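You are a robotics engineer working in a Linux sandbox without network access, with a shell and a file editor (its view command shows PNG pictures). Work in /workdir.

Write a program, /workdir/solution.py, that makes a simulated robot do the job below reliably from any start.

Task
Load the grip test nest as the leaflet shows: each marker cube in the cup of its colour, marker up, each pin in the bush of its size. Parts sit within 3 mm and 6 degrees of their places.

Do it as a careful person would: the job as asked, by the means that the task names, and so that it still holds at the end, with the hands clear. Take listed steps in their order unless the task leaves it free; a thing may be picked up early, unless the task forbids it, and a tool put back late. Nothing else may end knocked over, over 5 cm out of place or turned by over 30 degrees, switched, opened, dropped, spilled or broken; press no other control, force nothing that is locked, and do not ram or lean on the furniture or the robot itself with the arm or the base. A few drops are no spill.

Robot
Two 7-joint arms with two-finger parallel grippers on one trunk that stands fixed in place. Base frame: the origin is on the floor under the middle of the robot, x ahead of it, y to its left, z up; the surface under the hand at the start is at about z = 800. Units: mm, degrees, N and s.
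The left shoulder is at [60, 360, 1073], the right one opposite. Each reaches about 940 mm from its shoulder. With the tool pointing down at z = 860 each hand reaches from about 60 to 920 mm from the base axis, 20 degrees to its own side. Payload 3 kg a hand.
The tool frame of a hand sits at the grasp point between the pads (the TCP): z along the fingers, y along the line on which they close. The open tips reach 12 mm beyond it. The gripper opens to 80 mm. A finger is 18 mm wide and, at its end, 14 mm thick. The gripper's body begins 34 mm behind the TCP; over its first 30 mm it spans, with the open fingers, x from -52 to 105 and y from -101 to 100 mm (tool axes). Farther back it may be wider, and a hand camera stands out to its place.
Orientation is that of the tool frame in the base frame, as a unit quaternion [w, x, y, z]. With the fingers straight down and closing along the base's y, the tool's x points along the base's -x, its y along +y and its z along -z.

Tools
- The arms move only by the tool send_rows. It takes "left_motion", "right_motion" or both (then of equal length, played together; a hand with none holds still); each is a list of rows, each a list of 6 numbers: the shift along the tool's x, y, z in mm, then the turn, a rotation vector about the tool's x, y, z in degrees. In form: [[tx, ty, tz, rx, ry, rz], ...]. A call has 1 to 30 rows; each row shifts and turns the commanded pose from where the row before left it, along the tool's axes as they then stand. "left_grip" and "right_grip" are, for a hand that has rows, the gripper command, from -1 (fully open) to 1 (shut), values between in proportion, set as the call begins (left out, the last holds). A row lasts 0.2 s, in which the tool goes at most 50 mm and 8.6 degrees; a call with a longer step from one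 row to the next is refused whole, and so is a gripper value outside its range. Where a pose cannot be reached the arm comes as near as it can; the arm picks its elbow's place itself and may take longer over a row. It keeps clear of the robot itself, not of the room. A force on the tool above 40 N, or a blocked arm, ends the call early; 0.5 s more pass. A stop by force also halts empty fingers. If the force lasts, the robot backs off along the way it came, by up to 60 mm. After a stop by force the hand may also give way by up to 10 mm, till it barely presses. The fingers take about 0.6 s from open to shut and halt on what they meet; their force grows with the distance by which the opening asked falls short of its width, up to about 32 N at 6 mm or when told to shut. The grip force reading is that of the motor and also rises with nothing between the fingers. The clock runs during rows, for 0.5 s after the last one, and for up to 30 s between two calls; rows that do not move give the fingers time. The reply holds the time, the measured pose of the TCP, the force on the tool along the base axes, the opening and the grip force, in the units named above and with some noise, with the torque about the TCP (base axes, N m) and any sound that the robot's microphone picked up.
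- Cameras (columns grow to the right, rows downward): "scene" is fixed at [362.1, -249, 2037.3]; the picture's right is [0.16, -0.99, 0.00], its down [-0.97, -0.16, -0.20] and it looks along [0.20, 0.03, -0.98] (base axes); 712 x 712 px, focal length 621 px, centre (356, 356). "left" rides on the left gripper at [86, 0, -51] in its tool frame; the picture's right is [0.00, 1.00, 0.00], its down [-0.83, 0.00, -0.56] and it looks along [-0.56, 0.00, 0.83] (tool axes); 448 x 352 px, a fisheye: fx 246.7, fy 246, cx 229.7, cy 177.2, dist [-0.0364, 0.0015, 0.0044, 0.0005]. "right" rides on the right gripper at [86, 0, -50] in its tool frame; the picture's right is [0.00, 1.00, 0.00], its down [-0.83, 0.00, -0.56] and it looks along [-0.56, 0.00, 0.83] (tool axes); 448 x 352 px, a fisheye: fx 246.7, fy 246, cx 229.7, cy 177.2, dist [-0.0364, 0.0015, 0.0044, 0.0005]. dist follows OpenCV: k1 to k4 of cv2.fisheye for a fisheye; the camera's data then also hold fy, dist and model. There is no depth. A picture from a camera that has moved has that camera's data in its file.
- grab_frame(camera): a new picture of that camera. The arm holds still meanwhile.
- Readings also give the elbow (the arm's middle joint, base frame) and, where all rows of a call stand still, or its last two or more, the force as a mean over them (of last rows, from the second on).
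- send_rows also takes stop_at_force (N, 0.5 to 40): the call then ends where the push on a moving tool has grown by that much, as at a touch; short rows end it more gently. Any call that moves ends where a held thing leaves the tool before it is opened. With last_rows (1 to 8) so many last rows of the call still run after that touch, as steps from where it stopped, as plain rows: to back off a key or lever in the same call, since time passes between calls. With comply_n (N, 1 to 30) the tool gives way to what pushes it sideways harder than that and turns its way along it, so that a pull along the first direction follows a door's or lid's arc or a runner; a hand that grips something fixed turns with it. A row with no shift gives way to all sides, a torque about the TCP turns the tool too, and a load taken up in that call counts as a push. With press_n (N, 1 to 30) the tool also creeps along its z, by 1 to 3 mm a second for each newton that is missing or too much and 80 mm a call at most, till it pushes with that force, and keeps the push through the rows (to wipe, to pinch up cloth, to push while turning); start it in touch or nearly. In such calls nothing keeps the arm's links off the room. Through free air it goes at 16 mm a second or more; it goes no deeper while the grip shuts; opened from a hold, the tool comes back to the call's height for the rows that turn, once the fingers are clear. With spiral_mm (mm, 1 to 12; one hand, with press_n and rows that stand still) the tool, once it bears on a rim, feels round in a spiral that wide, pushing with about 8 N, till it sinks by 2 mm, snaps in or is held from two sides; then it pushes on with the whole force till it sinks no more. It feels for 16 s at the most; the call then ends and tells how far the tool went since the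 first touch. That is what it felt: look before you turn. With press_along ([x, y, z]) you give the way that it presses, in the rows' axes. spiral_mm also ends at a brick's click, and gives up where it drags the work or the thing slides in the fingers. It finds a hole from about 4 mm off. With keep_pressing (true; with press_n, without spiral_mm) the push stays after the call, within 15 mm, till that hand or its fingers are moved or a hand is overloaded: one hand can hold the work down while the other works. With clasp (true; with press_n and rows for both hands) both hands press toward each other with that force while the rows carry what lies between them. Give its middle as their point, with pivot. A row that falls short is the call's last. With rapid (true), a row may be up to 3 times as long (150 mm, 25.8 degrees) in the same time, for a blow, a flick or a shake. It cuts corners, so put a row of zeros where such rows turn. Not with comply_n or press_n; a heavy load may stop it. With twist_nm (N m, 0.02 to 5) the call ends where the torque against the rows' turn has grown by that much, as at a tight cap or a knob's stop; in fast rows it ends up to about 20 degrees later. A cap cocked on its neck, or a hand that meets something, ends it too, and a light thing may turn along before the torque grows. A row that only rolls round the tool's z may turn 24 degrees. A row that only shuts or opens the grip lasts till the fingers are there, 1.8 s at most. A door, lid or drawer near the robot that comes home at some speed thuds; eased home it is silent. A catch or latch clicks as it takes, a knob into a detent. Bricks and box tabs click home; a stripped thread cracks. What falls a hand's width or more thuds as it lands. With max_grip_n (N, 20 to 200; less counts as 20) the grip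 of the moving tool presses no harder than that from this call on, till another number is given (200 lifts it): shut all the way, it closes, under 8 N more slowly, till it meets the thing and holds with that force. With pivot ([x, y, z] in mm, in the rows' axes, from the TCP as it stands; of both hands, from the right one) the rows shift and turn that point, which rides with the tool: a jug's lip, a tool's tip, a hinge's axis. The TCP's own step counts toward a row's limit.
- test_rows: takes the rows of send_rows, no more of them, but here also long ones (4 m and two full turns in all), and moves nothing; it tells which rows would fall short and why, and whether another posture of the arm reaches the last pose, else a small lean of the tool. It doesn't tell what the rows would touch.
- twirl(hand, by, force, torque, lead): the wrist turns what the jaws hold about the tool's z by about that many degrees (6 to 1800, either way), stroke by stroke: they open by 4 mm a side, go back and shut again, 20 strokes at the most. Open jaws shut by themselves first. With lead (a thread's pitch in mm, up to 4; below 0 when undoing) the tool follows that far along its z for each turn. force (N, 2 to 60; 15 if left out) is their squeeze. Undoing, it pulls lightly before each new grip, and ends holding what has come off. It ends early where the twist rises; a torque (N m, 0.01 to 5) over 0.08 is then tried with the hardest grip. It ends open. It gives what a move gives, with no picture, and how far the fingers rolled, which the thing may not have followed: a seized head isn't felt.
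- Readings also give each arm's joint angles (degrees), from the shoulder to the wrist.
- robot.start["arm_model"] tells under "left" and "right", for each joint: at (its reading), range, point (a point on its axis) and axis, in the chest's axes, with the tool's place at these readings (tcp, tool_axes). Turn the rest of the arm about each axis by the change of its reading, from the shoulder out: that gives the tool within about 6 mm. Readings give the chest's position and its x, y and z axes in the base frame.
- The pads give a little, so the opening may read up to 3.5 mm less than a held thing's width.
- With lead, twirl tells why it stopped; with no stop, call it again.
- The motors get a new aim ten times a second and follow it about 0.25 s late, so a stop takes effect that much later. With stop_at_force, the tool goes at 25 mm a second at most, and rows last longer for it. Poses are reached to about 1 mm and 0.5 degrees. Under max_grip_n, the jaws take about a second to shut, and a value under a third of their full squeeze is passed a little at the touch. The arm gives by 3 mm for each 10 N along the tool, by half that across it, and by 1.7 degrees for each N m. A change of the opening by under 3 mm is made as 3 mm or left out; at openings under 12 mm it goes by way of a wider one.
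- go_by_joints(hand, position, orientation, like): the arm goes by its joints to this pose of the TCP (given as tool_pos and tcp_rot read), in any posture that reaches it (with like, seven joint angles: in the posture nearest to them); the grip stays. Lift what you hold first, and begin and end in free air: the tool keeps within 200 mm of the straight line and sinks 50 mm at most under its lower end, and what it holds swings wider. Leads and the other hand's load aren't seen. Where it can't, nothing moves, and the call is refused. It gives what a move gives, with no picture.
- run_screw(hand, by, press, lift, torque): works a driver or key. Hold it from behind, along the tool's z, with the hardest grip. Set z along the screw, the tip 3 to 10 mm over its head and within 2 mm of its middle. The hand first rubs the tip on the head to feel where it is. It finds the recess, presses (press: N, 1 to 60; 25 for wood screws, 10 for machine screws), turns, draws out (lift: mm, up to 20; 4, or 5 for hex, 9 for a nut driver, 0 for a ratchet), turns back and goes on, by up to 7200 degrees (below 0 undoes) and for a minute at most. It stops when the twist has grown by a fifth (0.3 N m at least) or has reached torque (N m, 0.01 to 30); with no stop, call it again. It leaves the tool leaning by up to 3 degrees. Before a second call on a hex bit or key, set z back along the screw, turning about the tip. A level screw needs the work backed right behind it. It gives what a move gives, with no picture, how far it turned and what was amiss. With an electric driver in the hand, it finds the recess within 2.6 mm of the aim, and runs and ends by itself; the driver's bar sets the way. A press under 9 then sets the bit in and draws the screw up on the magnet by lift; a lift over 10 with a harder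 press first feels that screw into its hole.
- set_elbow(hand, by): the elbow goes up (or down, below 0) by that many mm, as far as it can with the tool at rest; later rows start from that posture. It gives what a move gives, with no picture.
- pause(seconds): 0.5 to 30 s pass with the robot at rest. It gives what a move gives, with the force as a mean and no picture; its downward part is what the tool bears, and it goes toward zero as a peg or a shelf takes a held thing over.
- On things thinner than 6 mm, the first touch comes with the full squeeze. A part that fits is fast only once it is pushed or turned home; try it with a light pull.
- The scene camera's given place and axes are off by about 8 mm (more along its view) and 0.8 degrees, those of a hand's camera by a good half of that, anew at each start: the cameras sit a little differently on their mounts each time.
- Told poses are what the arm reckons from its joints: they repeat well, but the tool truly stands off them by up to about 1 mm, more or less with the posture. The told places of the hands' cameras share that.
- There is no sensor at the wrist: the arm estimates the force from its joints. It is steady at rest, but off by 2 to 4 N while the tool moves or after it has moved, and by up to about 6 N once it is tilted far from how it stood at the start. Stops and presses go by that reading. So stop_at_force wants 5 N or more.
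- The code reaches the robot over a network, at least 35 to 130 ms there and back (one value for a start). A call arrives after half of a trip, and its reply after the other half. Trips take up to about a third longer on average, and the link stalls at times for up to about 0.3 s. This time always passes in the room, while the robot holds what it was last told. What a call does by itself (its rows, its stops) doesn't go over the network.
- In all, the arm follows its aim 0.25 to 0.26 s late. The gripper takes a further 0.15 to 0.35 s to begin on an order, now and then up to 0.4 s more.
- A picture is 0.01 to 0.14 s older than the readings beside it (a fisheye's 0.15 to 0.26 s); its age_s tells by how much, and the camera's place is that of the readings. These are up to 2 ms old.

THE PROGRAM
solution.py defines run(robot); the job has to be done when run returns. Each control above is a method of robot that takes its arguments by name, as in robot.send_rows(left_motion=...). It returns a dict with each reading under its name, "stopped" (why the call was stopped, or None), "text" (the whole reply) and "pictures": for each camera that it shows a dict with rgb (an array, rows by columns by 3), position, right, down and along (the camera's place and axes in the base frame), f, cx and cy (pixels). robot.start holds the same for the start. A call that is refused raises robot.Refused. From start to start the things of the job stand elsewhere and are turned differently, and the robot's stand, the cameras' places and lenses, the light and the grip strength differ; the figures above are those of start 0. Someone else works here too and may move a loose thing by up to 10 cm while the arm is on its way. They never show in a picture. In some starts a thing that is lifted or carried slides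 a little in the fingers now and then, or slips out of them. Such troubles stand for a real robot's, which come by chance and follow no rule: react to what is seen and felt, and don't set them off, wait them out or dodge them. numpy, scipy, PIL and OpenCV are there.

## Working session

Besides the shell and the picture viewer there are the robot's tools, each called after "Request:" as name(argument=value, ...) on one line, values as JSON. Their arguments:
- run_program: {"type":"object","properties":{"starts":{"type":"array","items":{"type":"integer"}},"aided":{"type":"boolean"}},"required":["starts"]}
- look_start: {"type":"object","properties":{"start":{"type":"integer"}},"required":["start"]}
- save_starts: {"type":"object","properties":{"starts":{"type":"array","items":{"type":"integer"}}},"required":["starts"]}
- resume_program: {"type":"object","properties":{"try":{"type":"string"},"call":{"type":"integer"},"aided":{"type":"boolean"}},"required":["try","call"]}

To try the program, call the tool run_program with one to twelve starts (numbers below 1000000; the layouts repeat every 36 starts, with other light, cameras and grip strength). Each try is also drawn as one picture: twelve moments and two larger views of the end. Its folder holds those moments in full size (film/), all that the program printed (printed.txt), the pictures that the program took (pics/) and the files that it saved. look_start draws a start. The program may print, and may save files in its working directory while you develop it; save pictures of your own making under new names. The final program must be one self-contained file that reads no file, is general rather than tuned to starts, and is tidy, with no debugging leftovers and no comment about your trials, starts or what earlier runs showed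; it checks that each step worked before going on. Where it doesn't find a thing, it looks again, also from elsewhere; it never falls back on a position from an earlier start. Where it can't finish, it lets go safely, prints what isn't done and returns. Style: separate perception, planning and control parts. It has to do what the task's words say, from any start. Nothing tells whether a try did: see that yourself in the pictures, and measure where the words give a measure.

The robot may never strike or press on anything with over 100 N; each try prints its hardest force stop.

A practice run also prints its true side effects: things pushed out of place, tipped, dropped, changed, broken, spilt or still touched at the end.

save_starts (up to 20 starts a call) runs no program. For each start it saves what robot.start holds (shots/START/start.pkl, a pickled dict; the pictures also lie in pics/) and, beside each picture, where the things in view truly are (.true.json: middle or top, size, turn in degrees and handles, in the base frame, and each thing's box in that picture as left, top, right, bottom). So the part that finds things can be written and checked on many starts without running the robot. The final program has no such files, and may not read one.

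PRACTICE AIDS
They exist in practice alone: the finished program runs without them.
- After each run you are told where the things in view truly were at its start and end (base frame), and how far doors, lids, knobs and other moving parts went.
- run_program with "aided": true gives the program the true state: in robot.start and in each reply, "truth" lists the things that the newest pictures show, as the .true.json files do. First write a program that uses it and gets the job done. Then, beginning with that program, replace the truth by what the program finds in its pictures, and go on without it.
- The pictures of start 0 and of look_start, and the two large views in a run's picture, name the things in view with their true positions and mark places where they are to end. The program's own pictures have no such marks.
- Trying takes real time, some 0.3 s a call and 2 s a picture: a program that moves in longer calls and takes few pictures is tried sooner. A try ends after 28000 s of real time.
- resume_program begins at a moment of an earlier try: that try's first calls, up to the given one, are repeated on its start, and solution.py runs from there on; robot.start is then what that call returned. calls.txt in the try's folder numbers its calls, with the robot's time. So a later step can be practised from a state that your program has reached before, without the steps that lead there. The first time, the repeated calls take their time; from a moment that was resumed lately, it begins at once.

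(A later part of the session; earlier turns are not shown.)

```bash
cd /workdir && cat src/e_world.py
```

```text
# ---- What is known about the bench ----

SURE_FIT, CLEAR_FIT, FAIR_FIT, FAINT_FIT = 0.8, 0.72, 0.5, 0.38  # merits
TOLERANCE = (3.0, 6.0)  # mm and degrees, of a part in its seat
SEARCH_Z = TABLE_Z + 18.0  # about the middle of a part that lies loose


def within(misfit, limits):
    return misfit[0] <= limits[0] and misfit[1] <= limits[1]


def search_stances(part):
    """Rotations in which a loose part may have come to rest: the level ones, then leaning ones."""
    if isinstance(part, Cube):
        return [turn(Z, np.arange(0, 90, 15)),
                [turn(Z, way) @ turn(X, tilt) @ turn(Z, yaw)
                 for way in range(0, 360, 45) for tilt in (18, 36) for yaw in (0, 30, 60)]]
    return [[np.eye(3), *turn(Z, np.arange(0, 180, 15)) @ turn(X, 90)],
            [turn(Z, way) @ turn(X, tilt) for way in range(0, 360, 24) for tilt in (25, 50, 72)]]


def top_side(part, place):
    """The direction that would point straight up if the part at that pose lay level."""
    axes = rot(place).T
    if isinstance(part, Cube):
        axis = axes[np.abs(axes[:, 2]).argmax()]
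    else:
        axis = axes[2] if abs(axes[2, 2]) > 0.7 else unit(Z - axes[2, 2] * axes[2])
    return axis * np.sign(axis[2])


def levelled(part, place):
    """The pose, made exactly level if it nearly is."""
    axis = top_side(part, place)
    if angle_between(axis, Z) > 4.0:
        return place
    return pose(pos(place), turn_onto(axis, Z) @ rot(place))


class World:
    """The things on the bench, kept up to date from pictures."""

    def __init__(self):
        self.bench, self.nest, self.rack, self.block = Bench(), Nest(), Rack(), PinBlock()
        self.fixtures = [self.bench, self.nest, self.rack, self.block]
        self.parts = [Cube(name) if name in MARKERS else Pin(name) for name in ORDER]
        self.glanced = {}  # the fixtures' poses as the distant camera last had them
        for part in self.parts:
            if part.name in Rack.POCKETS:
                part.holder = part.store = self.rack
            if part.name in PinBlock.HOLES:
                part.holder = part.store = self.block

    # Bookkeeping

    def contents(self, holder):
        return [part for part in self.parts if part.holder is holder]

    def to_do(self):
        return [part for part in self.parts if part.holder is not self.nest]

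    def solids(self, *without):
        return Boxes.join(thing.solid.placed(thing.pose) for thing in self.fixtures + self.parts
                          if thing.pose is not None and thing not in without)

    def obstacles(self, *without):
        return TABLE + self.solids(*without)

    def inland(self, points):
        """How far the points lie within the edges of the bench."""
        top = self.bench.TOP.placed(self.bench.pose)
        return (top.halves[0] - np.abs(top.local(points)[0]))[:, :2].min(1)

    def stowed(self, holder):
        """The holder's contents, each with its pose in the holder's axes."""
        return [(part, holder.slot(part) if part.pose is None or holder.pose is None
                 else inverse(holder.pose) @ part.pose) for part in self.contents(holder)]

    def put(self, thing, place):
        """Notes a thing's pose; what it holds goes with it."""
        for part, slot in self.stowed(thing):
            self.put(part, place @ slot)
        thing.pose, thing.whereabouts = place, pos(place)

    def set_holder(self, part, holder):
        part.holder = holder
        self.nest.filled = {seated.name for seated in self.contents(self.nest)}

    def forget(self, part):
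        part.pose = None
        self.set_holder(part, None)

    def sits_in(self, part, holder, limits=TOLERANCE):
        return within(part.misfit(part.pose, holder.pose @ holder.slot(part)), limits)

    def at_rest(self, thing):
        """A thing's last pose, set level and to its proper height where that is known."""
        if thing in self.fixtures:
            return flat(*pos(thing.pose)[:2], TABLE_Z, yaw_of(thing.pose))
        place = levelled(thing, thing.pose)
        height = pos(thing.holder.slot(thing))[2] if thing.holder else thing.drop(place)
        gap = TABLE_Z + height - pos(place)[2]
        return shifted(place, gap * Z) if thing.holder or abs(gap) < 3.5 else place

    # Following things from picture to picture

    def guesses(self, thing, view):
        """Rough poses of a thing from one whole picture."""
        if thing is self.bench:
            return level_markers(view, thing.marker, TABLE_Z)
        if thing in (self.rack, self.block) and thing.pose is not None and not self.contents(thing):
            return [thing.pose @ flat(x, y, 0) for x in range(-36, 37, 12) for y in (-14, 0, 14)]
        if thing is self.block:
            return block_guesses(view, thing, self.contents(thing))
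        if thing in (self.nest, self.rack):
            found = [nest_guess(view, thing)] if thing is self.nest else []
            for part, slot in self.stowed(thing):
                if isinstance(part, Cube):
                    top = slot @ pose(part.HALF * Z)
                    markers = level_markers(view, part.marker, TABLE_Z + pos(top)[2])
                    found += [marker @ inverse(top) for marker in markers]
            return found
        if isinstance(thing, Cube):
            centre = TABLE_Z + thing.HALF if thing.pose is None else pos(thing.pose)[2]
            return [shifted(marker, -thing.HALF * Z)
                    for marker in level_markers(view, thing.marker, centre + thing.HALF)]
        return []

    def sighting(self, thing, views, play=TRACK):
        """The best fit of a thing, near its last pose or else anywhere; None if there is none."""
        contents = self.stowed(thing)
        model = Group(thing, contents, with_edges=thing is self.block) if contents else thing
        best = None
        if thing.pose is not None:
            others = self.solids(thing, *self.contents(thing))
            best = best_of([fit(model, self.at_rest(thing), views, others, play, windows)
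                            for windows in (FINE, COARSE)], thing, views)
        if merit(best) < CLEAR_FIT or isinstance(thing, Cube):
            guesses = [guess for view in views for guess in self.guesses(thing, view)]
            fresh = best_of(fits(model, guesses, views, Boxes(), play))
            if merit(fresh) > max(merit(best) + 0.05, FAIR_FIT):
                best = fresh
        return best if merit(best) > FAINT_FIT else None

    def see(self, thing, views, play=TRACK, least=FAINT_FIT):
        """Brings a thing up to date, its holder first; False if the views don't show it."""
        if thing.holder:
            self.see(thing.holder, views, np.minimum(play, TRACK))
        found = self.sighting(thing, views, play)
        if merit(found) < least:
            return False
        self.put(thing, found.pose)
        if thing.holder and not self.sits_in(thing, thing.holder, (8.0, 20.0)):
            self.set_holder(thing, None)
        return True

    def glance(self, view):
        """From a distant view, notes the fixtures that are new or have clearly moved."""
        for thing in self.fixtures:
            found = self.sighting(thing, [view], ON_LEVEL)
            if found:
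                before = (thing.pose, self.glanced.get(thing))
                if not any(within(apart(found.pose, p), (6, 3)) for p in before if p is not None):
                    self.put(thing, found.pose)
                self.glanced[thing] = found.pose

    def confirm(self, part, views):
        """Keeps the part for loaded only if the views show it in its seat."""
        play = freedom(lift=2.0, tilt=5.0) if isinstance(part, Cube) else ON_LEVEL
        if not (self.see(part, views, play) and self.sits_in(part, self.nest)):
            self.forget(part)

    # Finding a part that is lost

    def coloured_spots(self, part, view):
        if part.name not in HUES:
            return []
        patches = colour_patches(view, part.name, SEARCH_Z, self.solids(part).grown(4.0))
        return [patch.mean(0) for patch in patches]

    def leads(self, part, overview, earlier_overviews, arms, searched):
        """Spots on the bench at which a lost part may be, the likeliest first."""
        known = [pos(holder.pose @ holder.slot(part)) for holder in (part.store, self.nest) if holder]
        last = known[0] if part.whereabouts is None else part.whereabouts
        leads = [(spot * (1, 1, 0) + SEARCH_Z * Z, 4.0) for spot in (last, *known)]
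        leads += [(spot, 6.0) for spot in self.coloured_spots(part, overview)]
        for age, earlier in enumerate(earlier_overviews):
            for spot, strength in changed_spots(overview, earlier, SEARCH_Z):
                if arms.hide(spot[None], overview.eye)[0]:  # they never park quite alike
                    strength /= 6.0
                leads.append((spot, min(strength, 16.0) / 6.0 ** age))

        def doubt(lead):
            spot, strength = lead
            repeats = sum(np.linalg.norm(spot - other) < 20.0 for other in searched)
            return np.linalg.norm(spot - last) / 150.0 - np.log2(strength) + 2.0 * repeats

        spots, tops = [], (self.bench.TOP + self.bench.SIDE_STAND).placed(self.bench.pose)
        for spot, _ in sorted(leads, key=doubt):
            if tops.distance(spot[None]) < 25.0 and all(np.linalg.norm(spot - s) > 15.0 for s in spots):
                spots.append(spot)
        return spots

    def dropped(self, part, spot, axes):
        """The part with these axes, let down at a spot till it touches."""
        heights = np.arange(TABLE_Z + 130.0, TABLE_Z, -2.0)
        places = pose(spot * (1, 1, 0) + heights[:, None] * Z, axes)
        touching = part.solid.clearance(places, self.obstacles(part), 5.0) < -1.5
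        return places[max(touching.argmax() - 1, 0) if touching.any() else -1]

    def open_holes(self, part):
        """The part's pose in each vacant hole that is wide enough for it."""
        return [holder.pose @ holder.slot(pin) for holder in (self.block, self.nest)
                for pin in self.parts if isinstance(pin, Pin) and isinstance(part, Pin)
                and pin.radius >= part.radius and pin.holder is not holder]

    def could_rest(self, part, place):
        """Whether the part at that pose is borne by something and sunk into nothing."""
        for hole in self.open_holes(part):
            offset = pos(place) - pos(hole)
            if np.hypot(*offset[:2]) < 14.0 and -4.0 < offset[2] < 26.0 and abs(place[2, 2]) > 0.85:
                return True
        over_table = pos(place)[2] - part.drop(place) - TABLE_Z
        if over_table < -2.0 or part.solid.gap(place, self.solids(part, self.bench)) < -3.5:
            return False
        level = angle_between(top_side(part, place), Z) < 6.0
        return (level and over_table < 3.5) or part.solid.gap(place, self.solids(part)) < 4.0

    def candidates(self, part, views, spot):
        """Credible fits of a loose part near a spot; the long search only if none is clear."""
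        others = self.solids(part)

        def credible(model, guesses, play=ANY_WAY, windows=COARSE):
            return [result for result in fits(model, guesses, views, others, play, 8, windows)
                    if merit(result) > SURE_FIT
                    or (merit(result) > FAIR_FIT and self.could_rest(part, result.pose))]

        if isinstance(part, Cube):
            markers = [marker for view in views for marker in free_markers(view, part.marker)]
            found = credible(part, [marker @ pose(-part.HALF * Z) for marker in markers])
        else:
            streak = streak_guess(part, spot, views)  # highlights lie above the axis
            lowered = [shifted(streak, -depth * Z) for depth in (0.0, 1.5, 3.0, 5.0)]
            holes = [shifted(hole, lift * Z) for hole in self.open_holes(part) for lift in (0, 15)
                     if np.linalg.norm(pos(hole) - spot) < 72.0]
            found = credible(part, [streak, *holes]) + credible(part, lowered, SHIFT_ONLY, COARSE[1:])
        body = Die(part.name) if isinstance(part, Cube) else part
        spots = [spot, *(spot + 12.0 * way for way in (X, Y, -X, -Y))]
        spots += self.coloured_spots(part, views[0])[:2]
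        for stances in search_stances(part):
            if not any(merit(result) > CLEAR_FIT for result in found):
                guesses = [self.dropped(part, point, axes) for axes in stances for point in spots]
                found += credible(body, guesses)
        return found

    def discover(self, part, views, spot):
        """Looks for a loose part near a spot, however it may stand, lie or lean."""
        for holder in (self.nest, self.rack, self.block):
            if holder.solid.placed(holder.pose).distance(spot[None]) < 70.0:
                self.see(holder, views, ON_LEVEL)
        best, others = best_of(self.candidates(part, views, spot), part, views), self.solids(part)
        if best is None:
            return False
        place = with_marker(part, best.pose, views, others) if isinstance(part, Cube) else best.pose
        best = fit(part, levelled(part, place), views, others, SHIFT_ONLY, FINE)
        if merit(best) < FAINT_FIT:
            return False
        self.put(part, best.pose)
        for holder in filter(None, (part.store, self.nest)):
            if self.sits_in(part, holder, TOLERANCE if holder is self.nest else (5.0, 6.0)):
                self.set_holder(part, holder)
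        return True

    # How the cameras sit

    def calibrate_hand(self, things, views):
        """Finds how a hand's camera sits from several views of these things, which stand level."""
        mount, lead = views[0].mount, things[0]
        mount.offset = np.eye(4)
        sightings = [self.sighting(lead, [view], UPRIGHT) for view in views]
        if None in sightings:
            return False
        # Each view has the thing off its true place by the same shift in the camera's axes.
        terms = np.concatenate([np.c_[X, Y, -rot(view.camera)] for view in views])
        height = pos(self.at_rest(lead))[2]
        seen = np.concatenate([pos(found.pose) - height * Z for found in sightings])
        solution = np.linalg.lstsq(terms, seen, rcond=None)[0]
        if np.abs(terms @ solution - seen).max() > 5.0:
            return False
        mount.offset = pose(solution[2:])
        whole = lead.holder or lead
        self.put(whole, shifted(whole.pose, np.r_[solution[:2] - pos(lead.pose)[:2], 0.0]))
        things = [thing for thing in things if self.see(thing, views, ON_LEVEL)]
        if not things:
            return False
        results = fit_together([(thing, thing.pose) for thing in things], views, self.solids(*things),
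                               freedom(lift=0.3, tilt=0.05), (3.0, *FINE), mount)
        for thing, result in zip(things, results):
            self.put(thing, result.pose)
        return merit(results[0]) > FAIR_FIT

    def calibrate_scene(self, view, known):
        """Finds how the fixed camera sits from things that the hands' cameras have measured."""
        found = self.sighting(known[0], [view], ON_LEVEL)
        if found:
            error = pos(known[0].pose) - pos(found.pose)
            view.mount.offset = view.mount.offset @ pose(error @ rot(view.camera))
            fit_together([(thing, thing.pose) for thing in known], [view], Boxes(),
                         freedom(0.3, 0.3, 0.01, 0.05), COARSE, view.mount)
        for thing in self.fixtures:
            if thing not in known:
                self.see(thing, [view], ON_LEVEL)
        self.glanced = {}
        self.glance(view)


# ---- A part in the fingers ----

# Its play along and about three axes: level between the pads, across them, and downward.
# A pin shows little of its distance, so the height at which it was gripped has to stand in.
STEADY = {Cube: np.array([2.0, 1.0, 2.0, 0.4, 1.5, 0.4]),
          Pin: np.array([2.0, 1.0, 0.05, 0.3, 0.03, 0.3])}
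SLID = np.array([1.0, 1.0, 15.0, 0.3, 0.03, 0.3])
SWUNG = np.array([3.0, 1.0, 6.0, 0.3, 25.0, 0.3])


def clamped(part, grip):
    """A part's pose in the tool's axes once the pads have centred and squared it."""
    axes = rot(grip).T
    if isinstance(part, Cube) or part.by_its_ends(grip):
        normal = axes[np.abs(axes[:, 1]).argmax()]
        squaring = turn_onto(normal, np.sign(normal[1]) * Y)
    else:
        squaring = turn_onto(axes[2], unit(axes[2] * (1, 0, 1)))
    return pose(pos(grip) * (1, 0, 1), squaring @ rot(grip))


def see_held(part, grip, view):
    """The part's pose in the tool's axes, also where it has slid or swung between the pads."""
    down = unit(-rot(view.tool)[2] * (1, 0, 1))
    axes = rot(view.tool) @ np.c_[np.cross(Y, down), Y, down]
    foot = transform(inverse(grip), pos(grip) + part.drop(view.tool @ grip) * down)
    slides = [pose(a * down) for a in range(-12, 25, 4)]
    swings = [pose(a * down, turn(Y, b)) for a in (0, 6, 12) for b in range(-80, 81, 10)]
    best = fit(part, view.tool @ grip, [view], Boxes(), STEADY[type(part)], COARSE[1:], axes)
    for moves, play, lead in ((slides, SLID, 0.08), (swings, SWUNG, 0.15)):
        guesses = [view.tool @ move @ grip for move in moves]
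        moved = best_of(fits(part, guesses, [view], Boxes(), play, axes=axes))
        feet = view.project(np.array([transform(at, foot) for at in (view.tool @ grip, moved.pose)]))
        if (merit(moved) > max(merit(best) + lead, FAINT_FIT) and np.linalg.norm(feet[0] - feet[1]) > 3.5
                and not within(part.misfit(moved.pose, best.pose), (2.5, 5.0))):
            best = moved
    if merit(best) < FAINT_FIT:
        return grip
    if isinstance(part, Pin):  # its lower end is the one that counts
        hidden = BETWEEN_FINGERS.placed(view.tool)
        best = fit(part, best.pose, [view], hidden, STEADY[Pin], COARSE[1:], axes)
    return inverse(view.tool) @ best.pose
```

```bash
cd /workdir && cat src/f_plan.py
```

```text
# ======================================================================================
# Planning
# ======================================================================================

HANDS = ("right", "left")
SHOULDERS = {"right": np.array([60.0, -360.0, 1073.0]), "left": np.array([60.0, 360.0, 1073.0])}
PARKED = {"right": pose((320.0, -620.0, 1120.0), tool_rotation(-30.0)),
          "left": pose((320.0, 620.0, 1120.0), tool_rotation(30.0))}
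PARKED_JOINTS = [-18.0, -37.0, -23.0, 144.0, -14.0, 72.0, -2.0]
PARKED_ARMS = Boxes.join((gripper(80.0).grown(35.0) + FOREARM_AT_REST).placed(PARKED[h]) for h in HANDS)
MIRROR = np.diag([1.0, -1.0, 1.0, 1.0])  # the left arm is the mirror image of the right
UPPER_ARM, FOREARM, HAND = np.array([[82.5, 0, 316.0], [-82.5, 0, 384.0], [-88.0, 0, 207.0]])
STRAIGHT_ELBOW = 26.76
WRIST_RANGES = np.array([[-164.0, 164.0], [-33.0, 179.0], [-209.0, 119.0]])
FINGER_GAP, NARROW_GAP = 6.0, 2.5  # between a part and each open finger
EASY_REACH = 550.0  # level distance from the shoulder
LOOSE_HEIGHT, FURNITURE_HEIGHT = 80.0, 270.0  # of the tallest things on the bench
SLIDE = 25.0  # how far a part can sink between the pads and still be held
REGRASP_COST, FLIP_COST, CRAMPED_COST = 10.0, 15.0, 25.0


def posture(hand, tools):
    """For each tool pose, the easiest posture with the elbow up.

    Returns the degrees of room to its nearest limit (below 0 out of reach) and its last joint.
    """
    tools = MIRROR @ tools @ MIRROR if hand == "left" else tools
    q7 = np.arange(WRIST_RANGES[2, 0] + 4, WRIST_RANGES[2, 1], 5.0)
    flange = rot(tools)[:, None] @ turn(Z, -q7)
    reach = pos(tools)[:, None] - flange @ HAND - SHOULDERS["right"]
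    a, b = np.linalg.norm(UPPER_ARM), np.linalg.norm(FOREARM)
    bend = np.degrees(np.arccos(np.clip((np.sum(reach ** 2, -1) - a * a - b * b) / (2 * a * b), -1, 1)))
    q4 = STRAIGHT_ELBOW + bend
    from_elbow = turn(Y, -q4) @ UPPER_ARM + FOREARM
    from_flange = np.einsum("nkij,nki->nkj", flange, reach)
    cosine = from_elbow[..., 2] / np.hypot(from_flange[..., 0], from_flange[..., 2])
    spread = np.multiply.outer((1, -1), np.arccos(np.clip(cosine, -1, 1)))
    q6 = wrap(np.degrees(spread - np.arctan2(from_flange[..., 0], from_flange[..., 2])))
    turned = (turn(Y, q6) @ from_flange[..., None])[..., 0]
    q5 = wrap(bearing(from_elbow) - bearing(turned))
    elbow = flange @ turn(Y, -q6) @ turn(Z, -q5) @ turn(Y, -q4) @ UPPER_ARM
    swivel = angle_between(unit(np.cross(reach, elbow)), unit(np.cross(reach, Z)))
    limits = [bend - 10.0, 174.0 - q4, 65.0 - swivel, np.where(np.abs(cosine) < 1, 180.0, -1.0)]
    for angle, (low, high) in zip((q5, q6, q7), WRIST_RANGES):
        limits += [angle - low, high - angle]
    room = functools.reduce(np.minimum, limits)
    ease = np.concatenate(np.minimum(room, 20.0) - 0.05 * swivel, axis=1)
    best = ease.argmax(1)
    return np.concatenate(room, axis=1)[np.arange(len(best)), best], np.tile(q7, 2)[best]


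def strain(hand, tools, body, obstacles, gap=5.0):
    """A cost for how near each tool pose is to the arm's limits and to things; inf if too near."""
    cost = np.full(len(tools), np.inf)
    near = np.linalg.norm(pos(tools) - HAND[2] * rot(tools)[..., 2] - SHOULDERS[hand], axis=1) < 810
    if near.any():
        room, last_joint = posture(hand, tools[near])
        cost[near] = np.where(room > 3, (np.maximum(20 - room, 0) / 6) ** 2 + np.abs(last_joint) / 150, np.inf)
    usable = np.isfinite(cost)
    if usable.any():
        clear = body.clearance(tools[usable], obstacles, 2 * gap) / gap
        cost[usable] += np.where(clear > 0.15, 8 * np.maximum(1 - clear, 0) + (2 - clear) / 2, np.inf)
    return cost


# A hand's tool pose at which a step has failed, and the cost of trying one like it again.
Failure = namedtuple("Failure", "hand tool blame")


def distrust(failures, hand, tools):
    cost = np.zeros(len(tools))
    for failure in failures:
        trace = np.einsum("nij,ij->n", rot(tools), rot(failure.tool))
        alike = trace > 1 + 2 * np.cos(np.radians(18.0))
        near = np.linalg.norm(pos(tools) - pos(failure.tool), axis=1) < 30.0
        cost += failure.blame * (failure.hand == hand) * alike * near
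    return cost


def cheapest(costs, extra):
    """The index and the total of the cheapest option; extra(indices) adds the costly part."""
    order = np.argsort(costs)[:np.isfinite(costs).sum()]
    best, total = None, np.inf
    for start in range(0, len(order), 200):
        batch = order[start:start + 200]
        if costs[batch[0]] >= total:
            break
        totals = costs[batch] + extra(batch)
        if totals.min() < total:
            best, total = batch[totals.argmin()], totals.min()
    return best, total


def lean(tools):
    return angle_between(rot(tools)[..., 2], -Z)


def drawn_back(tools, distance):
    """Tool poses moved by that much, as nearly up as the open fingers slide off a part."""
    closing = rot(tools)[..., 1]
    return shifted(tools, distance * unit(Z - closing[..., 2:] * closing))


def open_for(part, grip):
    return part.width(grip) + 2 * FINGER_GAP


# A family of grasps: closing directions, points for the TCP with their costs, pitches, and the
# gap between the part and each open finger.
Holds = namedtuple("Holds", "closings points pitches gap")


def sideways(directions):
    """Those of the directions along which the fingers can close: the ones that are not steep."""
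    return np.array([direction for direction in directions if abs(direction[2]) < 0.81])


def spread_points(centre, way, shifts, lifts, lift_cost):
    return [(centre + shift * way + lift * Z, abs(shift) / 30 + lift_cost * lift)
            for shift, lift in itertools.product(shifts, lifts)]


def usual_holds(part):
    centre, axes = pos(part.pose), rot(part.pose).T
    if isinstance(part, Cube):
        points = [(centre + lift * Z, cost) for lift, cost in ((11, 0.0), (14, 3.0), (5, 0.5))]
        pitches = (0, -10, 10, -20, 20, -28, -33, 30, 40, 45, 50, 55, 60)
        return [Holds(np.r_[sideways(axes), -sideways(axes)], points, pitches, FINGER_GAP)]
    axis = axes[2] * np.copysign(1.0, axes[2, 2])
    side = unit(np.cross(axis, Z)) if axis[2] < 0.99 else axes[0]
    if axis[2] > 0.8:
        points = [(centre + 14.0 * axis, 0.0), (centre + 20.0 * axis, 2.0)]
        closings = turn(axis, np.arange(0, 360, 15)) @ side
        return [Holds(closings, points, (0, -12, -22, -32, 15, 30), FINGER_GAP)]
    points = spread_points(centre, axis, (0, -14, 14), (0, 4, 6, 8, 10), 0.2)
    return [Holds([side, -side], points, (0, -12, -22, -26, -30, 15, 30), FINGER_GAP)]


def cramped_holds(part):
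    """Shallow, slanted and narrow grasps, for a part that lies close to other things."""
    centre, axes = pos(part.pose), rot(part.pose).T
    pitches = (0, -10, 10, -20, 20, -30, 30, 45)
    if isinstance(part, Cube):
        families = []
        for closing in sideways(axes):
            level = unit(np.cross(closing, Z))
            points = spread_points(centre, level, (0, -8, 8, -16, 16), (11, 17, 22), 0.1)
            closings = turn(level, [0, -9, 9, 180, 171, 189]) @ closing
            families.append(Holds(closings, points, pitches, NARROW_GAP))
        return families
    axis = axes[2] * np.copysign(1.0, axes[2, 2])
    side = unit(np.cross(axis, Z)) if axis[2] < 0.99 else axes[0]
    if axis[2] > 0.8:
        points = [(centre + along * axis, along / 10) for along in (14, 24, 32)]
        return [Holds(turn(axis, np.arange(0, 360, 10)) @ side, points, pitches, NARROW_GAP)]
    rolls = np.add.outer([0, 180], [0, -7, 7, -15, 15, -25, 25]).ravel()
    along = spread_points(centre, axis, (0, -14, 14, -28, 28), (0, 4, 7, 10), 0.2)
    across = spread_points(centre, side, np.array([0, -0.5, 0.5, -1, 1]) * (part.radius + 3),
                           (0, 4, 7, 10, part.radius + 5), 0.2)
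    return [Holds(turn(axis, rolls) @ side, along, pitches, NARROW_GAP),
            *(Holds([axis, -axis], across, pitches, gap) for gap in (FINGER_GAP, NARROW_GAP))]


def grasps(holds):
    """The tool poses of a family of grasps, with a cost for each."""
    tools, costs = [], []
    for closing, pitch in itertools.product(holds.closings, holds.pitches):
        down = unit(closing[2] * closing - Z)
        axes = np.c_[np.cross(closing, down), closing, down] @ turn(Y, pitch)
        shorts = (0.0, 9.0) if pitch >= 40 and holds.gap == FINGER_GAP else (0.0,)
        for (point, cost), short in itertools.product(holds.points, shorts):
            tools.append(pose(point - short * unit(axes[:, 2] * (1, 1, 0)), axes))
            costs.append(cost + short / 6)
    tools = np.array(tools)
    return tools, costs + lean(tools) / 15


def seat_options(world, part, grips):
    """Poses of the part in its seat: the grip's index, the pose and a cost for each."""
    seats = world.nest.seat(part)[None]
    if isinstance(part, Pin):
        ends = np.array([np.eye(3), turn(X, 180)])[:, None]
        seats = seats @ pose(rotation=turn(Z, np.arange(0, 360, 15)) @ ends).reshape(-1, 4, 4)
    index, which = np.divmod(np.arange(len(grips) * len(seats)), len(seats))
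    tilt = lean(seats[which] @ inverse(grips)[index])
    return index, seats[which], np.where(tilt < (40 if isinstance(part, Pin) else 68), tilt / 30, np.inf)


def free_spots(world, part, hand, origin):
    """A few bare places on the bench within easy reach of both this hand and the right one."""
    grid = level_grid((600.0, -100.0), 500.0, 20.0, TABLE_Z + 5.0).reshape(-1, 3)
    bare = np.minimum(world.solids(part).distance(grid), world.inland(grid) - 20.0)
    cost = np.where(bare > 45.0, np.maximum(120.0 - bare, 0.0) / 25, np.inf)
    for side in {hand, "right"}:
        radius = np.linalg.norm((grid - SHOULDERS[side])[:, :2], axis=1)
        cost += np.maximum(np.abs(radius - EASY_REACH) - 130.0, 0.0) / 25
    for end in (origin, pos(world.nest.seat(part))):
        cost += np.linalg.norm(grid - end, axis=1) / 300
    spots = []
    while len(spots) < 3 and np.isfinite(cost.min()):
        spots.append((grid[cost.argmin()] - 5.0 * Z, cost.min()))
        cost[np.linalg.norm(grid - grid[cost.argmin()], axis=1) < 90.0] = np.inf
    return [(spot, value - spots[0][1]) for spot, value in spots]


def rest_cost(world, part, places):
    """How much work is left once the part rests on the bench at these poses."""
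    axis = rot(places)[:, :, 2]
    flips = 1 - np.round(axis[:, 2] if isinstance(part, Cube) else np.abs(axis[:, 2]))
    # A quarter turn of the wrist brings up the side that faces the shoulder.
    facing = np.abs(wrap(bearing(axis) - bearing(SHOULDERS["right"] - pos(places))))
    if isinstance(part, Cube):
        askew = np.abs(wrap(yaw_of(places) - yaw_of(world.nest.seat(part))))
        awkward = np.select([flips == 0, flips == 1], [askew / 90, facing / 20])
    else:
        awkward = flips * np.minimum(facing, 180 - facing) / 20
    return REGRASP_COST + FLIP_COST * flips + awkward


def rest_options(world, part, grips, spots):
    """Poses of the part on the bare bench: the grip's index, the pose and a cost for each."""
    indices, places, costs = [], [], []
    for index, grip in enumerate(grips):
        if isinstance(part, Cube):
            stances = [(axis, part.HALF) for axis in rot(grip).T]
        elif part.by_its_ends(grip):
            stances = [(Z, part.radius)]
        else:
            axis = rot(grip)[:, 2]
            stances = [(axis, part.HALF), (unit(np.cross(axis, Y)), part.radius)]
        for (axis, height), (spot, cost) in itertools.product(stances, spots):
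            up = axis * -np.sign(axis[2])
            tilt = angle_between(up, -Z)
            if tilt < 69:
                tools = turn(Z, np.arange(0, 360, 20)) @ TOOL_DOWN @ turn_onto(up, -Z)
                places.append(pose(spot + height * Z, tools @ rot(grip)))
                indices += [index] * len(tools)
                costs += [cost + tilt / 30] * len(tools)
    places = np.reshape(places, (-1, 4, 4))
    return np.array(indices, int), places, costs + rest_cost(world, part, places)


# One carry: the hand, the part's pose in the tool's axes, the part's next pose, whether that is
# its seat, the cost, and the opening with which the fingers go round it.
Transfer = namedtuple("Transfer", "hand grip target seated cost opening", defaults=[None])


def plan_place(world, part, hand, grips, costs, origin, failures, to_seat=True):
    """The best place for the part in any of these grips: its seat, or else a rest on the bench."""
    body, obstacles = gripper(open_for(part, grips[0])), world.obstacles(part)
    best = Transfer(hand, None, None, False, np.inf)
    for seated in (True, False) if to_seat else (False,):
        if seated:
            index, places, extra = seat_options(world, part, grips)
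        elif best.cost > costs.min() + REGRASP_COST:
            spots = free_spots(world, part, hand, origin)
            index, places, extra = rest_options(world, part, grips, spots)
        else:
            break
        tools = places @ inverse(grips)[index]
        choice, total = cheapest(costs[index] + extra + distrust(failures, hand, tools),
                                 lambda batch: strain(hand, tools[batch], body, obstacles))
        if total < best.cost:
            best = Transfer(hand, grips[index[choice]], places[choice], seated, total)
    return best if np.isfinite(best.cost) else None


def transfers(world, part, families, failures, to_seat):
    """For each family of grasps and each hand, the best next carry, where there is one."""
    obstacles = world.obstacles(part)
    for holds in families:
        tools, own_costs = grasps(holds)
        grips = inverse(tools) @ part.pose
        opening = part.width(grips[0]) + 2 * holds.gap
        body = gripper(opening)
        for hand in HANDS:
            costs = own_costs + strain(hand, tools, body, obstacles) + distrust(failures, hand, tools)
            usable = np.argsort(costs)[:min(np.isfinite(costs).sum(), 400)]
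            for distance in (15.0, 40.0):
                usable = usable[body.clearance(drawn_back(tools[usable], distance), obstacles, 1.0) > 0]
            if len(usable):
                plan = plan_place(world, part, hand, grips[usable], costs[usable], pos(part.pose),
                                  failures, to_seat)
                if plan:
                    yield plan._replace(opening=opening)


def plan_transfer(world, part, failures=(), to_seat=True):
    """The best next carry for a part at rest; None if no hand can take it."""
    plans = list(transfers(world, part, usual_holds(part), failures, to_seat))
    if not any(plan.cost < CRAMPED_COST + REGRASP_COST for plan in plans):
        plans += [plan._replace(cost=plan.cost + CRAMPED_COST)
                  for plan in transfers(world, part, cramped_holds(part), failures, to_seat)]
    return min(plans, key=lambda plan: plan.cost, default=None)


def in_the_way(world, part):
    """The fewest of the parts loaded last that have to leave the nest for a hand to get at one."""
    trial = copy.deepcopy(world)
    stuck, loaded = trial.parts[world.parts.index(part)], world.contents(world.nest)[::-1]
    for count, other in enumerate(trial.contents(trial.nest)[::-1], 1):
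        trial.forget(other)
        if plan_transfer(trial, stuck, to_seat=False):
            return loaded[:count]
    return []


def plan_view(world, hand, target, heading, distance):
    """A tool pose that shows the target, from about that many degrees off the arm's direction."""
    offset, pitch, farther = (grid.ravel() for grid in np.meshgrid(
        np.arange(-90, 91, 15), (0, -12, -24, 15), (0, 50, 100, 170, 250)))
    axes = tool_rotation(bearing(target - SHOULDERS[hand]) + heading + offset, pitch)
    tools = pose(target - axes @ pos(CAMERA) - (distance + farther)[:, None] * (axes @ rot(CAMERA)[:, 2]), axes)
    body, obstacles = gripper(80.0), world.obstacles()
    choice, _ = cheapest(np.abs(offset) / 15 + np.abs(pitch) / 12 + farther / 50,
                         lambda batch: strain(hand, tools[batch], body, obstacles, gap=40.0))
    return None if choice is None else tools[choice]


def plan_path(hand, start, last_joint, goal, body, obstacles, margin, bend, other_way):
    """Poses from start to goal, or to above it, that clear the obstacles and suit the wrist.

    With bend from 0 to 1 the middle of the way is drawn toward easy reach.  With other_way the
    hand turns against the sense that the arm's model suggests.
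    """
    first, last = tool_angles(rot(start)), tool_angles(rot(goal))
    swing = wrap(bearing(pos(goal) - SHOULDERS[hand]) - bearing(pos(start) - SHOULDERS[hand]))
    swing -= (1 if hand == "right" else -1) * (posture(hand, goal[None])[1][0] - last_joint)
    last[0] = first[0] + swing + wrap(last[0] - first[0] - swing)
    if other_way:
        last[0] -= np.copysign(360.0, last[0] - first[0])
    count = int(max(apart(start, goal)[0] / 18.0, np.linalg.norm(last - first) / 4.0) + 40 * bend) + 2
    points = np.linspace(pos(start), pos(goal), count)
    outward = (points - SHOULDERS[hand]) * (1, 1, 0)
    pull = bend * np.sin(np.linspace(0.0, np.pi, count))[:, None]
    points += pull * (EASY_REACH * unit(outward) - outward)
    path = pose(points, tool_rotation(*np.linspace(first, last, count).T))
    close = np.ones(count, bool)
    while close.any():
        close[close] = body.clearance(path[close], obstacles, margin) < margin
        path[close, 2, 3] += 6.0
    heights = path[:, 2, 3]
    heights = np.minimum(np.maximum.accumulate(heights), np.maximum.accumulate(heights[::-1])[::-1])
    path[:, 2, 3] = (heights - 12.0 * np.abs(np.subtract.outer(range(count), range(count)))).max(1)
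    return path


def keep_out(world, carried):
    """Room in which a thing may stand that is not known, or has been moved since the last look."""
    if world.bench.pose is None:
        return TABLE.placed(pose(FURNITURE_HEIGHT * Z))
    if not carried or any(part.pose is None for part in world.parts if part is not carried):
        return TABLE.placed(pose(LOOSE_HEIGHT * Z))
    x, y, _ = np.add(Nest.PLATE, 90.0)
    height = LOOSE_HEIGHT if world.nest.filled else 54.0
    return Boxes.span((-x, x), (-y, y), (0, height), world.nest.pose)


def rows_along(poses, step, turn_step=7.5):
    """Rows for send_rows that follow the poses, speeding up and slowing down at the ends."""
    turns = Rotation.from_matrix(rot(poses))
    spans = np.maximum(np.linalg.norm(np.diff(pos(poses), axis=0), axis=1) / step,
                       np.degrees((turns[:-1].inv() * turns[1:]).magnitude()) / turn_step)
    marks = np.r_[0.0, np.cumsum(spans + 1e-6)]
    count = int(marks[-1] + 2.7)
    paces = np.minimum(np.minimum(np.arange(count), np.arange(count)[::-1]) / 3 + 0.45, 1.0)
    stops = np.minimum(np.r_[0.0, np.cumsum(paces)] / paces.sum() * marks[-1], marks[-1])
    track = pose(np.transpose([np.interp(stops, marks, axis) for axis in pos(poses).T]),
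                 Slerp(marks, turns)(stops).as_matrix())
    steps = inverse(track[:-1]) @ track[1:]
    return np.c_[pos(steps), to_rotvec(rot(steps))].tolist()
```

```bash
cd /workdir && cat src/g_control.py
```

```text
# ======================================================================================
# Control
# ======================================================================================

STILL = [[0.0] * 6]
ROWS_PER_CALL = 30
TOUCH_FORCE, PUSH_FORCE = 7.0, 10.0
HOVER = 9.0  # of a held part over the rim of its seat, or over the bench, for the last look
ATTEMPTS = 24  # picks, carries and setbacks in one round
ROUNDS = 4  # for each part
SWEEP = [(x, y, SEARCH_Z) for y in (-800.0, -500.0, -200.0, 100.0, 400.0) for x in (450.0, 780.0)]


class Setback(Exception):
    """A step did not work, but the job can go on from a fresh look."""

    blame = 7.0  # the cost, in planning, of trying the same pose again


class Slip(Setback):
    """The part has left the fingers, which says little against the way it was held."""

    blame = 2.0


class Blocked(Setback):
    """The hand has met something where the way should have been free."""


class DeadEnd(Exception):
    """More tries of the same kind would not help with a part."""


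class Stuck(DeadEnd):
    """No hand can take the part where it lies."""


class Arm:
    """One arm with its gripper and camera, and the part that it holds."""

    def __init__(self, robot, hand):
        self.robot, self.hand, self.mount = robot, hand, Mount()
        self.part = self.grip = None
        self.caution = 0.0  # added to the room that its paths leave
        self.misses = 0  # how often the part has failed to go down in its present grip
        self.note(robot.start)
        camera = View(robot.start["pictures"][hand], self.mount).told
        self.tool_from_camera = inverse(camera) @ self.tool

    def note(self, reply):
        w, x, y, z = reply[f"{self.hand}_tcp_rot"]
        self.tool = pose(reply[f"{self.hand}_tool_pos"], Rotation.from_quat((x, y, z, w)).as_matrix())
        self.opening = reply[f"{self.hand}_width"]
        self.joints = np.array(reply[f"{self.hand}_joint angles"])

    def call(self, control, **arguments):
        try:
            return getattr(self.robot, control)(**arguments)
        except self.robot.Refused as refusal:
            raise Setback(f"the robot refused {control}: {refusal}") from refusal

    def look(self):
        picture = self.call("grab_frame", camera=self.hand)["pictures"][self.hand]
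        return View(picture, self.mount, self.tool_from_camera, self.opening)

    # Moving

    def send(self, rows, opening=None, **options):
        """Plays the rows and returns why they were stopped, if they were."""
        if opening is not None:
            options[f"{self.hand}_grip"] = 1.0 - opening / 40.0
        for first in range(0, len(rows), ROWS_PER_CALL):
            options[f"{self.hand}_motion"] = rows[first:first + ROWS_PER_CALL]
            reply = self.call("send_rows", **options)
            self.note(reply)
            if self.part and self.opening < self.part.width(self.grip) - 4.5:
                self.part.whereabouts = pos(self.tool)
                self.part = self.grip = None
                raise Slip("it slipped out of the fingers")
            if reply["stopped"]:
                return reply["stopped"]
        return None

    def follow(self, poses, step=20.0, opening=None, **options):
        """Goes through the poses in free air."""
        rows = rows_along(np.array([self.tool, *poses]), step) + STILL
        stopped = self.send(rows, opening, **options)
        if stopped or not within(apart(self.tool, poses[-1]), (8.0, 4.0)):
            self.send(STILL * 3)
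            self.caution += 25.0
            raise Blocked(stopped or f"the {self.hand} arm fell short of its aim")

    def sink_to(self, goal):
        """Goes slowly down to the goal, ready to stop at a touch."""
        self.follow([goal], 5.0, stop_at_force=TOUCH_FORCE)

    def reaches(self, path):
        rows = rows_along(np.array([self.tool, *path]), 120.0, 25.0)[:ROWS_PER_CALL]
        return "fall short" not in self.call("test_rows", **{f"{self.hand}_motion": rows})["text"]

    def travel(self, goal, world, opening=None):
        """Goes over everything on the bench to the goal, or to as low above it as is safe."""
        body, obstacles = gripper(max(self.opening, opening or 0.0)), world.obstacles()
        if self.part:
            body += self.part.solid.placed(self.grip)
            obstacles += obstacles.placed(pose(SLIDE * Z))
        obstacles += keep_out(world, self.part)
        margin = min(self.caution, 100.0) + (16.0 if self.part else 24.0)
        for other_way, bend in itertools.product((False, True), (0.0, 0.5, 1.0)):
            path = plan_path(self.hand, self.tool, self.joints[-1], goal, body, obstacles, margin,
                             bend, other_way)
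            if self.reaches(path):
                return self.follow(path, 30.0 if self.part else 45.0, opening)
        raise Setback(f"the way is out of the {self.hand} arm's reach")

    def park(self, world):
        """Goes out of the way, and brings back an elbow that has wandered."""
        home = PARKED[self.hand]
        if apart(self.tool, home)[0] > 20.0:
            self.travel(home, world)
        if np.abs(self.joints - PARKED_JOINTS).max() > 6.0:
            x, y, z, w = Rotation.from_matrix(rot(home)).as_quat().tolist()
            self.note(self.call("go_by_joints", hand=self.hand, position=pos(home).tolist(),
                                orientation=[w, x, y, z], like=PARKED_JOINTS))

    def rise(self, height):
        self.follow([drawn_back(self.tool, height)], 18.0)

    def feel_along(self, shift, step):
        """Goes slowly by the shift, or till it touches something."""
        poses = np.array([self.tool, shifted(self.tool, shift)])
        self.send(rows_along(poses, step), stop_at_force=TOUCH_FORCE)

    def press_down(self, rows, **options):
        self.send(STILL * rows, press_n=PUSH_FORCE, press_along=(-rot(self.tool)[2]).tolist(), **options)

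    def height_over(self, goal):
        return pos(self.tool)[2] - pos(goal)[2]

    # Handling a part

    def take(self, part, place, grasp):
        """Lowers the open fingers round the part at that place, grips it and lifts it."""
        self.follow([drawn_back(grasp, 28.0)])
        self.feel_along(pos(grasp) - pos(self.tool), 3.5)
        if self.height_over(grasp) > 3.0:
            self.rise(36.0)
            raise Setback("the fingers met something on the way down")
        grip = clamped(part, inverse(self.tool) @ place)
        opened = self.opening
        self.send(STILL * 6, opening=0.0)
        if not -4.0 < self.opening - part.width(grip) < 2.0:
            self.send(STILL * 4, opening=opened)
            self.rise(65.0)
            raise Setback("the fingers did not close on it squarely")
        self.part, self.grip, self.misses = part, grip, 0
        self.rise(36.0)

    def line_up(self, goal):
        """Sinks in short steps till the foot of the held part is right over its place."""
        foot = pos(self.grip) - self.part.drop(goal @ self.grip) * rot(goal)[2]
        for _ in range(3):
            error = (transform(goal, foot) - transform(self.tool, foot)) * (1, 1, 0)
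            if np.linalg.norm(error) > 0.4:
                self.follow([shifted(self.tool, 0.6 * error - 1.7 * Z)])

    def set_down(self, goal, depth):
        """Lowers the held part by feel; depth is that of its seat, or 0 on the bench."""
        slack = depth / 2 if depth else 14.0
        self.feel_along(-(self.height_over(goal) + 9.0) * Z, 2.2)
        if depth and self.height_over(goal) > slack:  # it may be on the chamfer
            self.press_down(15)
        if depth and self.part.round and -3.0 < self.height_over(goal) - depth < 5.0:  # on the rim
            self.press_down(3, spiral_mm=4.0)
        if not -6.5 < self.height_over(goal) < slack:
            self.misses += 1
            self.rise(depth + 25.0 - self.height_over(goal))
            raise Setback("it did not come to rest at the height of its place")

    def let_go(self):
        opening = open_for(self.part, self.grip)
        self.part = self.grip = None
        self.send(STILL * 4, opening=opening)
        self.rise(65.0)


class Job:
    """Surveys the bench, loads the parts one by one and checks the result."""

    def __init__(self, robot):
        self.world, self.scene_mount = World(), Mount()
        self.arms = {hand: Arm(robot, hand) for hand in HANDS}
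        self.first_overview = self.overview_before_part = None
        self.failures, self.searched = [], []

    def holding_arm(self):
        return next((arm for arm in self.arms.values() if arm.part), None)

    def make_way_for(self, hand):
        """Parks the arms, all but the one named."""
        for arm in self.arms.values():
            if arm.hand != hand:
                arm.park(self.world)

    @contextlib.contextmanager
    def trying(self, arm, tool):
        """Holds a setback against the tool pose at which it came about."""
        try:
            yield
        except Setback as setback:
            self.failures.append(Failure(arm.hand, tool, setback.blame))
            raise

    @staticmethod
    def persist(step, tries=4):
        """Repeats a step that meets with a setback."""
        for _ in range(tries - 1):
            try:
                return step()
            except Setback as setback:
                print(f"Trying again: {setback}")
        return step()

    # Looking

    def scene_view(self):
        """A picture of the whole bench with the arms out of the way."""
        self.make_way_for(None)
        reply = self.arms["right"].call("grab_frame", camera="scene")
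        return View(reply["pictures"]["scene"], self.scene_mount)

    def overview(self):
        view = self.scene_view()
        self.world.glance(view)
        return view

    def look_round(self, target, headings=(-60, 0, 60), distance=230.0, hand=None):
        """Views of a point from several sides, by the given hand or else the nearer one."""
        hand = hand or min(HANDS, key=lambda side: np.linalg.norm(target - SHOULDERS[side]))
        self.make_way_for(hand)
        views = []
        for heading in headings:
            vantage = plan_view(self.world, hand, target, heading, distance)
            if vantage is not None:
                with contextlib.suppress(Setback):
                    self.arms[hand].travel(vantage, self.world, opening=80.0)
                    views.append(self.arms[hand].look())
        return views

    def sweep(self):
        """Views of the whole bench from the hands, one after the other."""
        for point in np.array(SWEEP):
            yield from self.look_round(point, (0,), 330.0)

    def survey(self):
        """Finds the fixtures, and how the three cameras sit."""
        world = self.world
        overview = self.overview()
        for thing in world.fixtures:
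            if thing.pose is None and not any(world.see(thing, [v], UPRIGHT) for v in self.sweep()):
                raise Setback(f"the {thing.name} was not found")
        racked, measured = world.contents(world.rack), []
        for hand, things, beside in (("right", [world.nest], world.bench),
                                     ("left", racked or [world.rack], world.block)):
            middle = np.mean([pos(thing.pose) for thing in things], axis=0)
            views = self.look_round(middle, (-50, 0, 50), 260.0, hand)
            if len(views) < 2 or not world.calibrate_hand(things, views):
                raise Setback(f"the {hand} camera's views do not agree")
            measured += things + [beside] * world.see(beside, views, ON_LEVEL, CLEAR_FIT)
        self.first_overview = self.overview_before_part = self.scene_view()
        world.calibrate_scene(self.first_overview, measured)
        for part in world.contents(None):
            world.see(part, [self.first_overview], ON_LEVEL)

    def search_at(self, part, spot):
        self.searched.append(spot)
        views = self.look_round(spot)
        return bool(views) and self.world.discover(part, views, spot)

    def find(self, part):
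        """Follows up what the overview suggests, then goes over the whole bench."""
        earlier = [self.overview_before_part, self.first_overview]
        leads = self.world.leads(part, self.overview(), earlier, PARKED_ARMS, self.searched)
        if any(self.search_at(part, spot) for spot in leads[:8]):
            return
        for view in self.sweep():
            if any(self.search_at(part, spot) for spot in self.world.coloured_spots(part, view)[:2]):
                return
        raise DeadEnd("it was not found")

    def inspect(self):
        world = self.world
        self.overview()
        views = self.look_round(pos(world.nest.pose) + 40.0 * Z, (-40, 40), hand="right")
        if not views:
            raise Setback("the nest could not be looked at")
        for part in world.contents(world.nest):
            world.confirm(part, views)

    # Loading

    def choose_transfer(self, part, to_seat):
        """The next carry; the part is searched for where it is lost or seems out of reach."""
        for _ in range(2):
            if part.pose is not None:
                plan = plan_transfer(self.world, part, self.failures, to_seat)
                if plan:
                    return plan
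                self.world.forget(part)
            self.find(part)
        plan = plan_transfer(self.world, part, self.failures, to_seat)
        if plan is None:
            raise Stuck("no hand can take it where it lies")
        return plan

    def fetch(self, part, to_seat):
        """Picks the part up, after a look from just above it."""
        world = self.world
        for _ in range(4):
            plan = self.choose_transfer(part, to_seat)
            if to_seat and part.holder is world.nest:
                return
            self.make_way_for(plan.hand)
            arm, expected = self.arms[plan.hand], part.pose
            with self.trying(arm, expected @ inverse(plan.grip)):
                arm.travel(drawn_back(expected @ inverse(plan.grip), 70.0), world, plan.opening)
                if not world.see(part, [arm.look()]):
                    self.overview()
                    if within(part.misfit(part.pose, expected), (6.0, 6.0)):
                        world.forget(part)
                    continue
                place = world.at_rest(part)
                grasp = place @ inverse(plan.grip)
                clear = gripper(plan.opening).gap(grasp, world.obstacles(part)) > 0
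                if clear and within(part.misfit(place, expected), (6.0, 6.0)):
                    world.forget(part)
                    return arm.take(part, place, grasp)
        raise Setback("it does not stay in one place")

    def aim(self, arm, plan, nest_at_planning):
        """Looks at the held part and the nest; returns the tool pose that puts the part in place."""
        view, nest = arm.look(), self.world.nest
        arm.grip = see_held(arm.part, arm.grip, view)
        target = plan.target
        if plan.seated:
            view.hand += arm.part.solid.grown(1.0).placed(view.tool @ arm.grip)
            if not self.world.see(nest, [view], ON_LEVEL if arm.part.round else TRACK):
                arm.caution += 50.0
                raise Setback("the nest is not in sight")
            target = nest.pose @ inverse(nest_at_planning) @ target
        return target @ inverse(arm.grip)

    def approach(self, arm, plan, depth):
        """Brings the part close over its place; returns the goal, or None if that has changed."""
        nest, planned = self.world.nest.pose, plan.target @ inverse(arm.grip)
        arm.travel(shifted(planned, (depth + 20.0) * Z), self.world)
        rough = self.aim(arm, plan, nest)
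        if not within(apart(rough, planned), (10.0, 6.0)):
            return None
        arm.sink_to(shifted(rough, (depth + HOVER) * Z))
        if not plan.seated:
            return rough
        goal = self.aim(arm, plan, nest)
        if not within(apart(goal, rough), (4.0, 2.0)):
            return None
        arm.line_up(goal)
        return goal

    def deliver(self, arm, to_seat):
        """Puts the held part into its seat or on the bench; False if that needs a new plan."""
        world, part = self.world, arm.part
        plan = plan_place(world, part, arm.hand, arm.grip[None], np.zeros(1), pos(arm.tool),
                          self.failures, to_seat and arm.misses < 2)
        if plan is None:
            raise Setback("there is no place for it")
        depth = world.nest.depth(part) if plan.seated else 0.0
        with self.trying(arm, plan.target @ inverse(arm.grip)):
            goal = self.approach(arm, plan, depth)
            if goal is None:
                return False
            arm.set_down(goal, depth)
        world.put(part, goal @ arm.grip)
        world.set_holder(part, world.nest if plan.seated else None)
        arm.let_go()
        if plan.seated:
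            world.confirm(part, [arm.look()])
        return True

    def move(self, part, to_seat=True):
        """Brings the part into its seat or else onto a bare spot, going on after setbacks."""
        self.failures = []
        for arm in self.arms.values():
            arm.caution = 0.0
        overview = self.persist(self.overview)
        if part.pose is not None:
            self.overview_before_part = overview
        for _ in range(ATTEMPTS):
            try:
                if self.holding_arm():
                    self.searched = []
                    if self.deliver(self.holding_arm(), to_seat) and not to_seat:
                        return
                elif to_seat and part.holder is self.world.nest:
                    return
                else:
                    self.fetch(part, to_seat)
            except Setback as setback:
                print(f"{part.name}: {setback}")
                if isinstance(setback, Blocked):
                    with contextlib.suppress(Setback):
                        self.overview()
        self.empty_hands()
        raise DeadEnd("there were too many setbacks")

    def load(self, part):
        """Seats the part; one that lies between loaded parts is first dug out from among them."""
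        try:
            self.move(part)
        except Stuck:
            blockers = in_the_way(self.world, part)
            if not blockers:
                raise
            print(f"{part.name}: making room by taking out", ", ".join(b.name for b in blockers))
            for other in [*blockers, part]:
                self.move(other, to_seat=False)

    def load_all(self):
        """Keeps loading the first part in the leaflet's order that is not in the nest."""
        rounds = Counter()
        while pending := [part for part in self.world.to_do() if rounds[part] < ROUNDS]:
            part = pending[0]
            rounds[part] += 1
            try:
                self.load(part)
            except DeadEnd as dead_end:
                print(f"{part.name}: {dead_end}")
            if not self.world.to_do():
                self.persist(self.inspect)

    def empty_hands(self):
        """Sets down a part that is still held: on a bare spot, or else straight below."""
        for _ in range(4):
            if self.holding_arm():
                with contextlib.suppress(Setback):
                    self.deliver(self.holding_arm(), to_seat=False)
        arm = self.holding_arm()
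        if arm:
            with contextlib.suppress(Setback):
                arm.feel_along((TABLE_Z - pos(arm.tool)[2]) * Z, 3.5)
                arm.let_go()

    def run(self):
        try:
            self.persist(self.survey)
            self.load_all()
        except Setback as setback:
            print(f"Stopping: {setback}")
        for arm in self.arms.values():
            with contextlib.suppress(Setback):
                arm.park(self.world)
        names = ", ".join(part.name for part in self.world.to_do())
        print(f"Not done. Not in the nest: {names}." if names else "All parts are in the nest.")


def run(robot):
    Job(robot).run()
```

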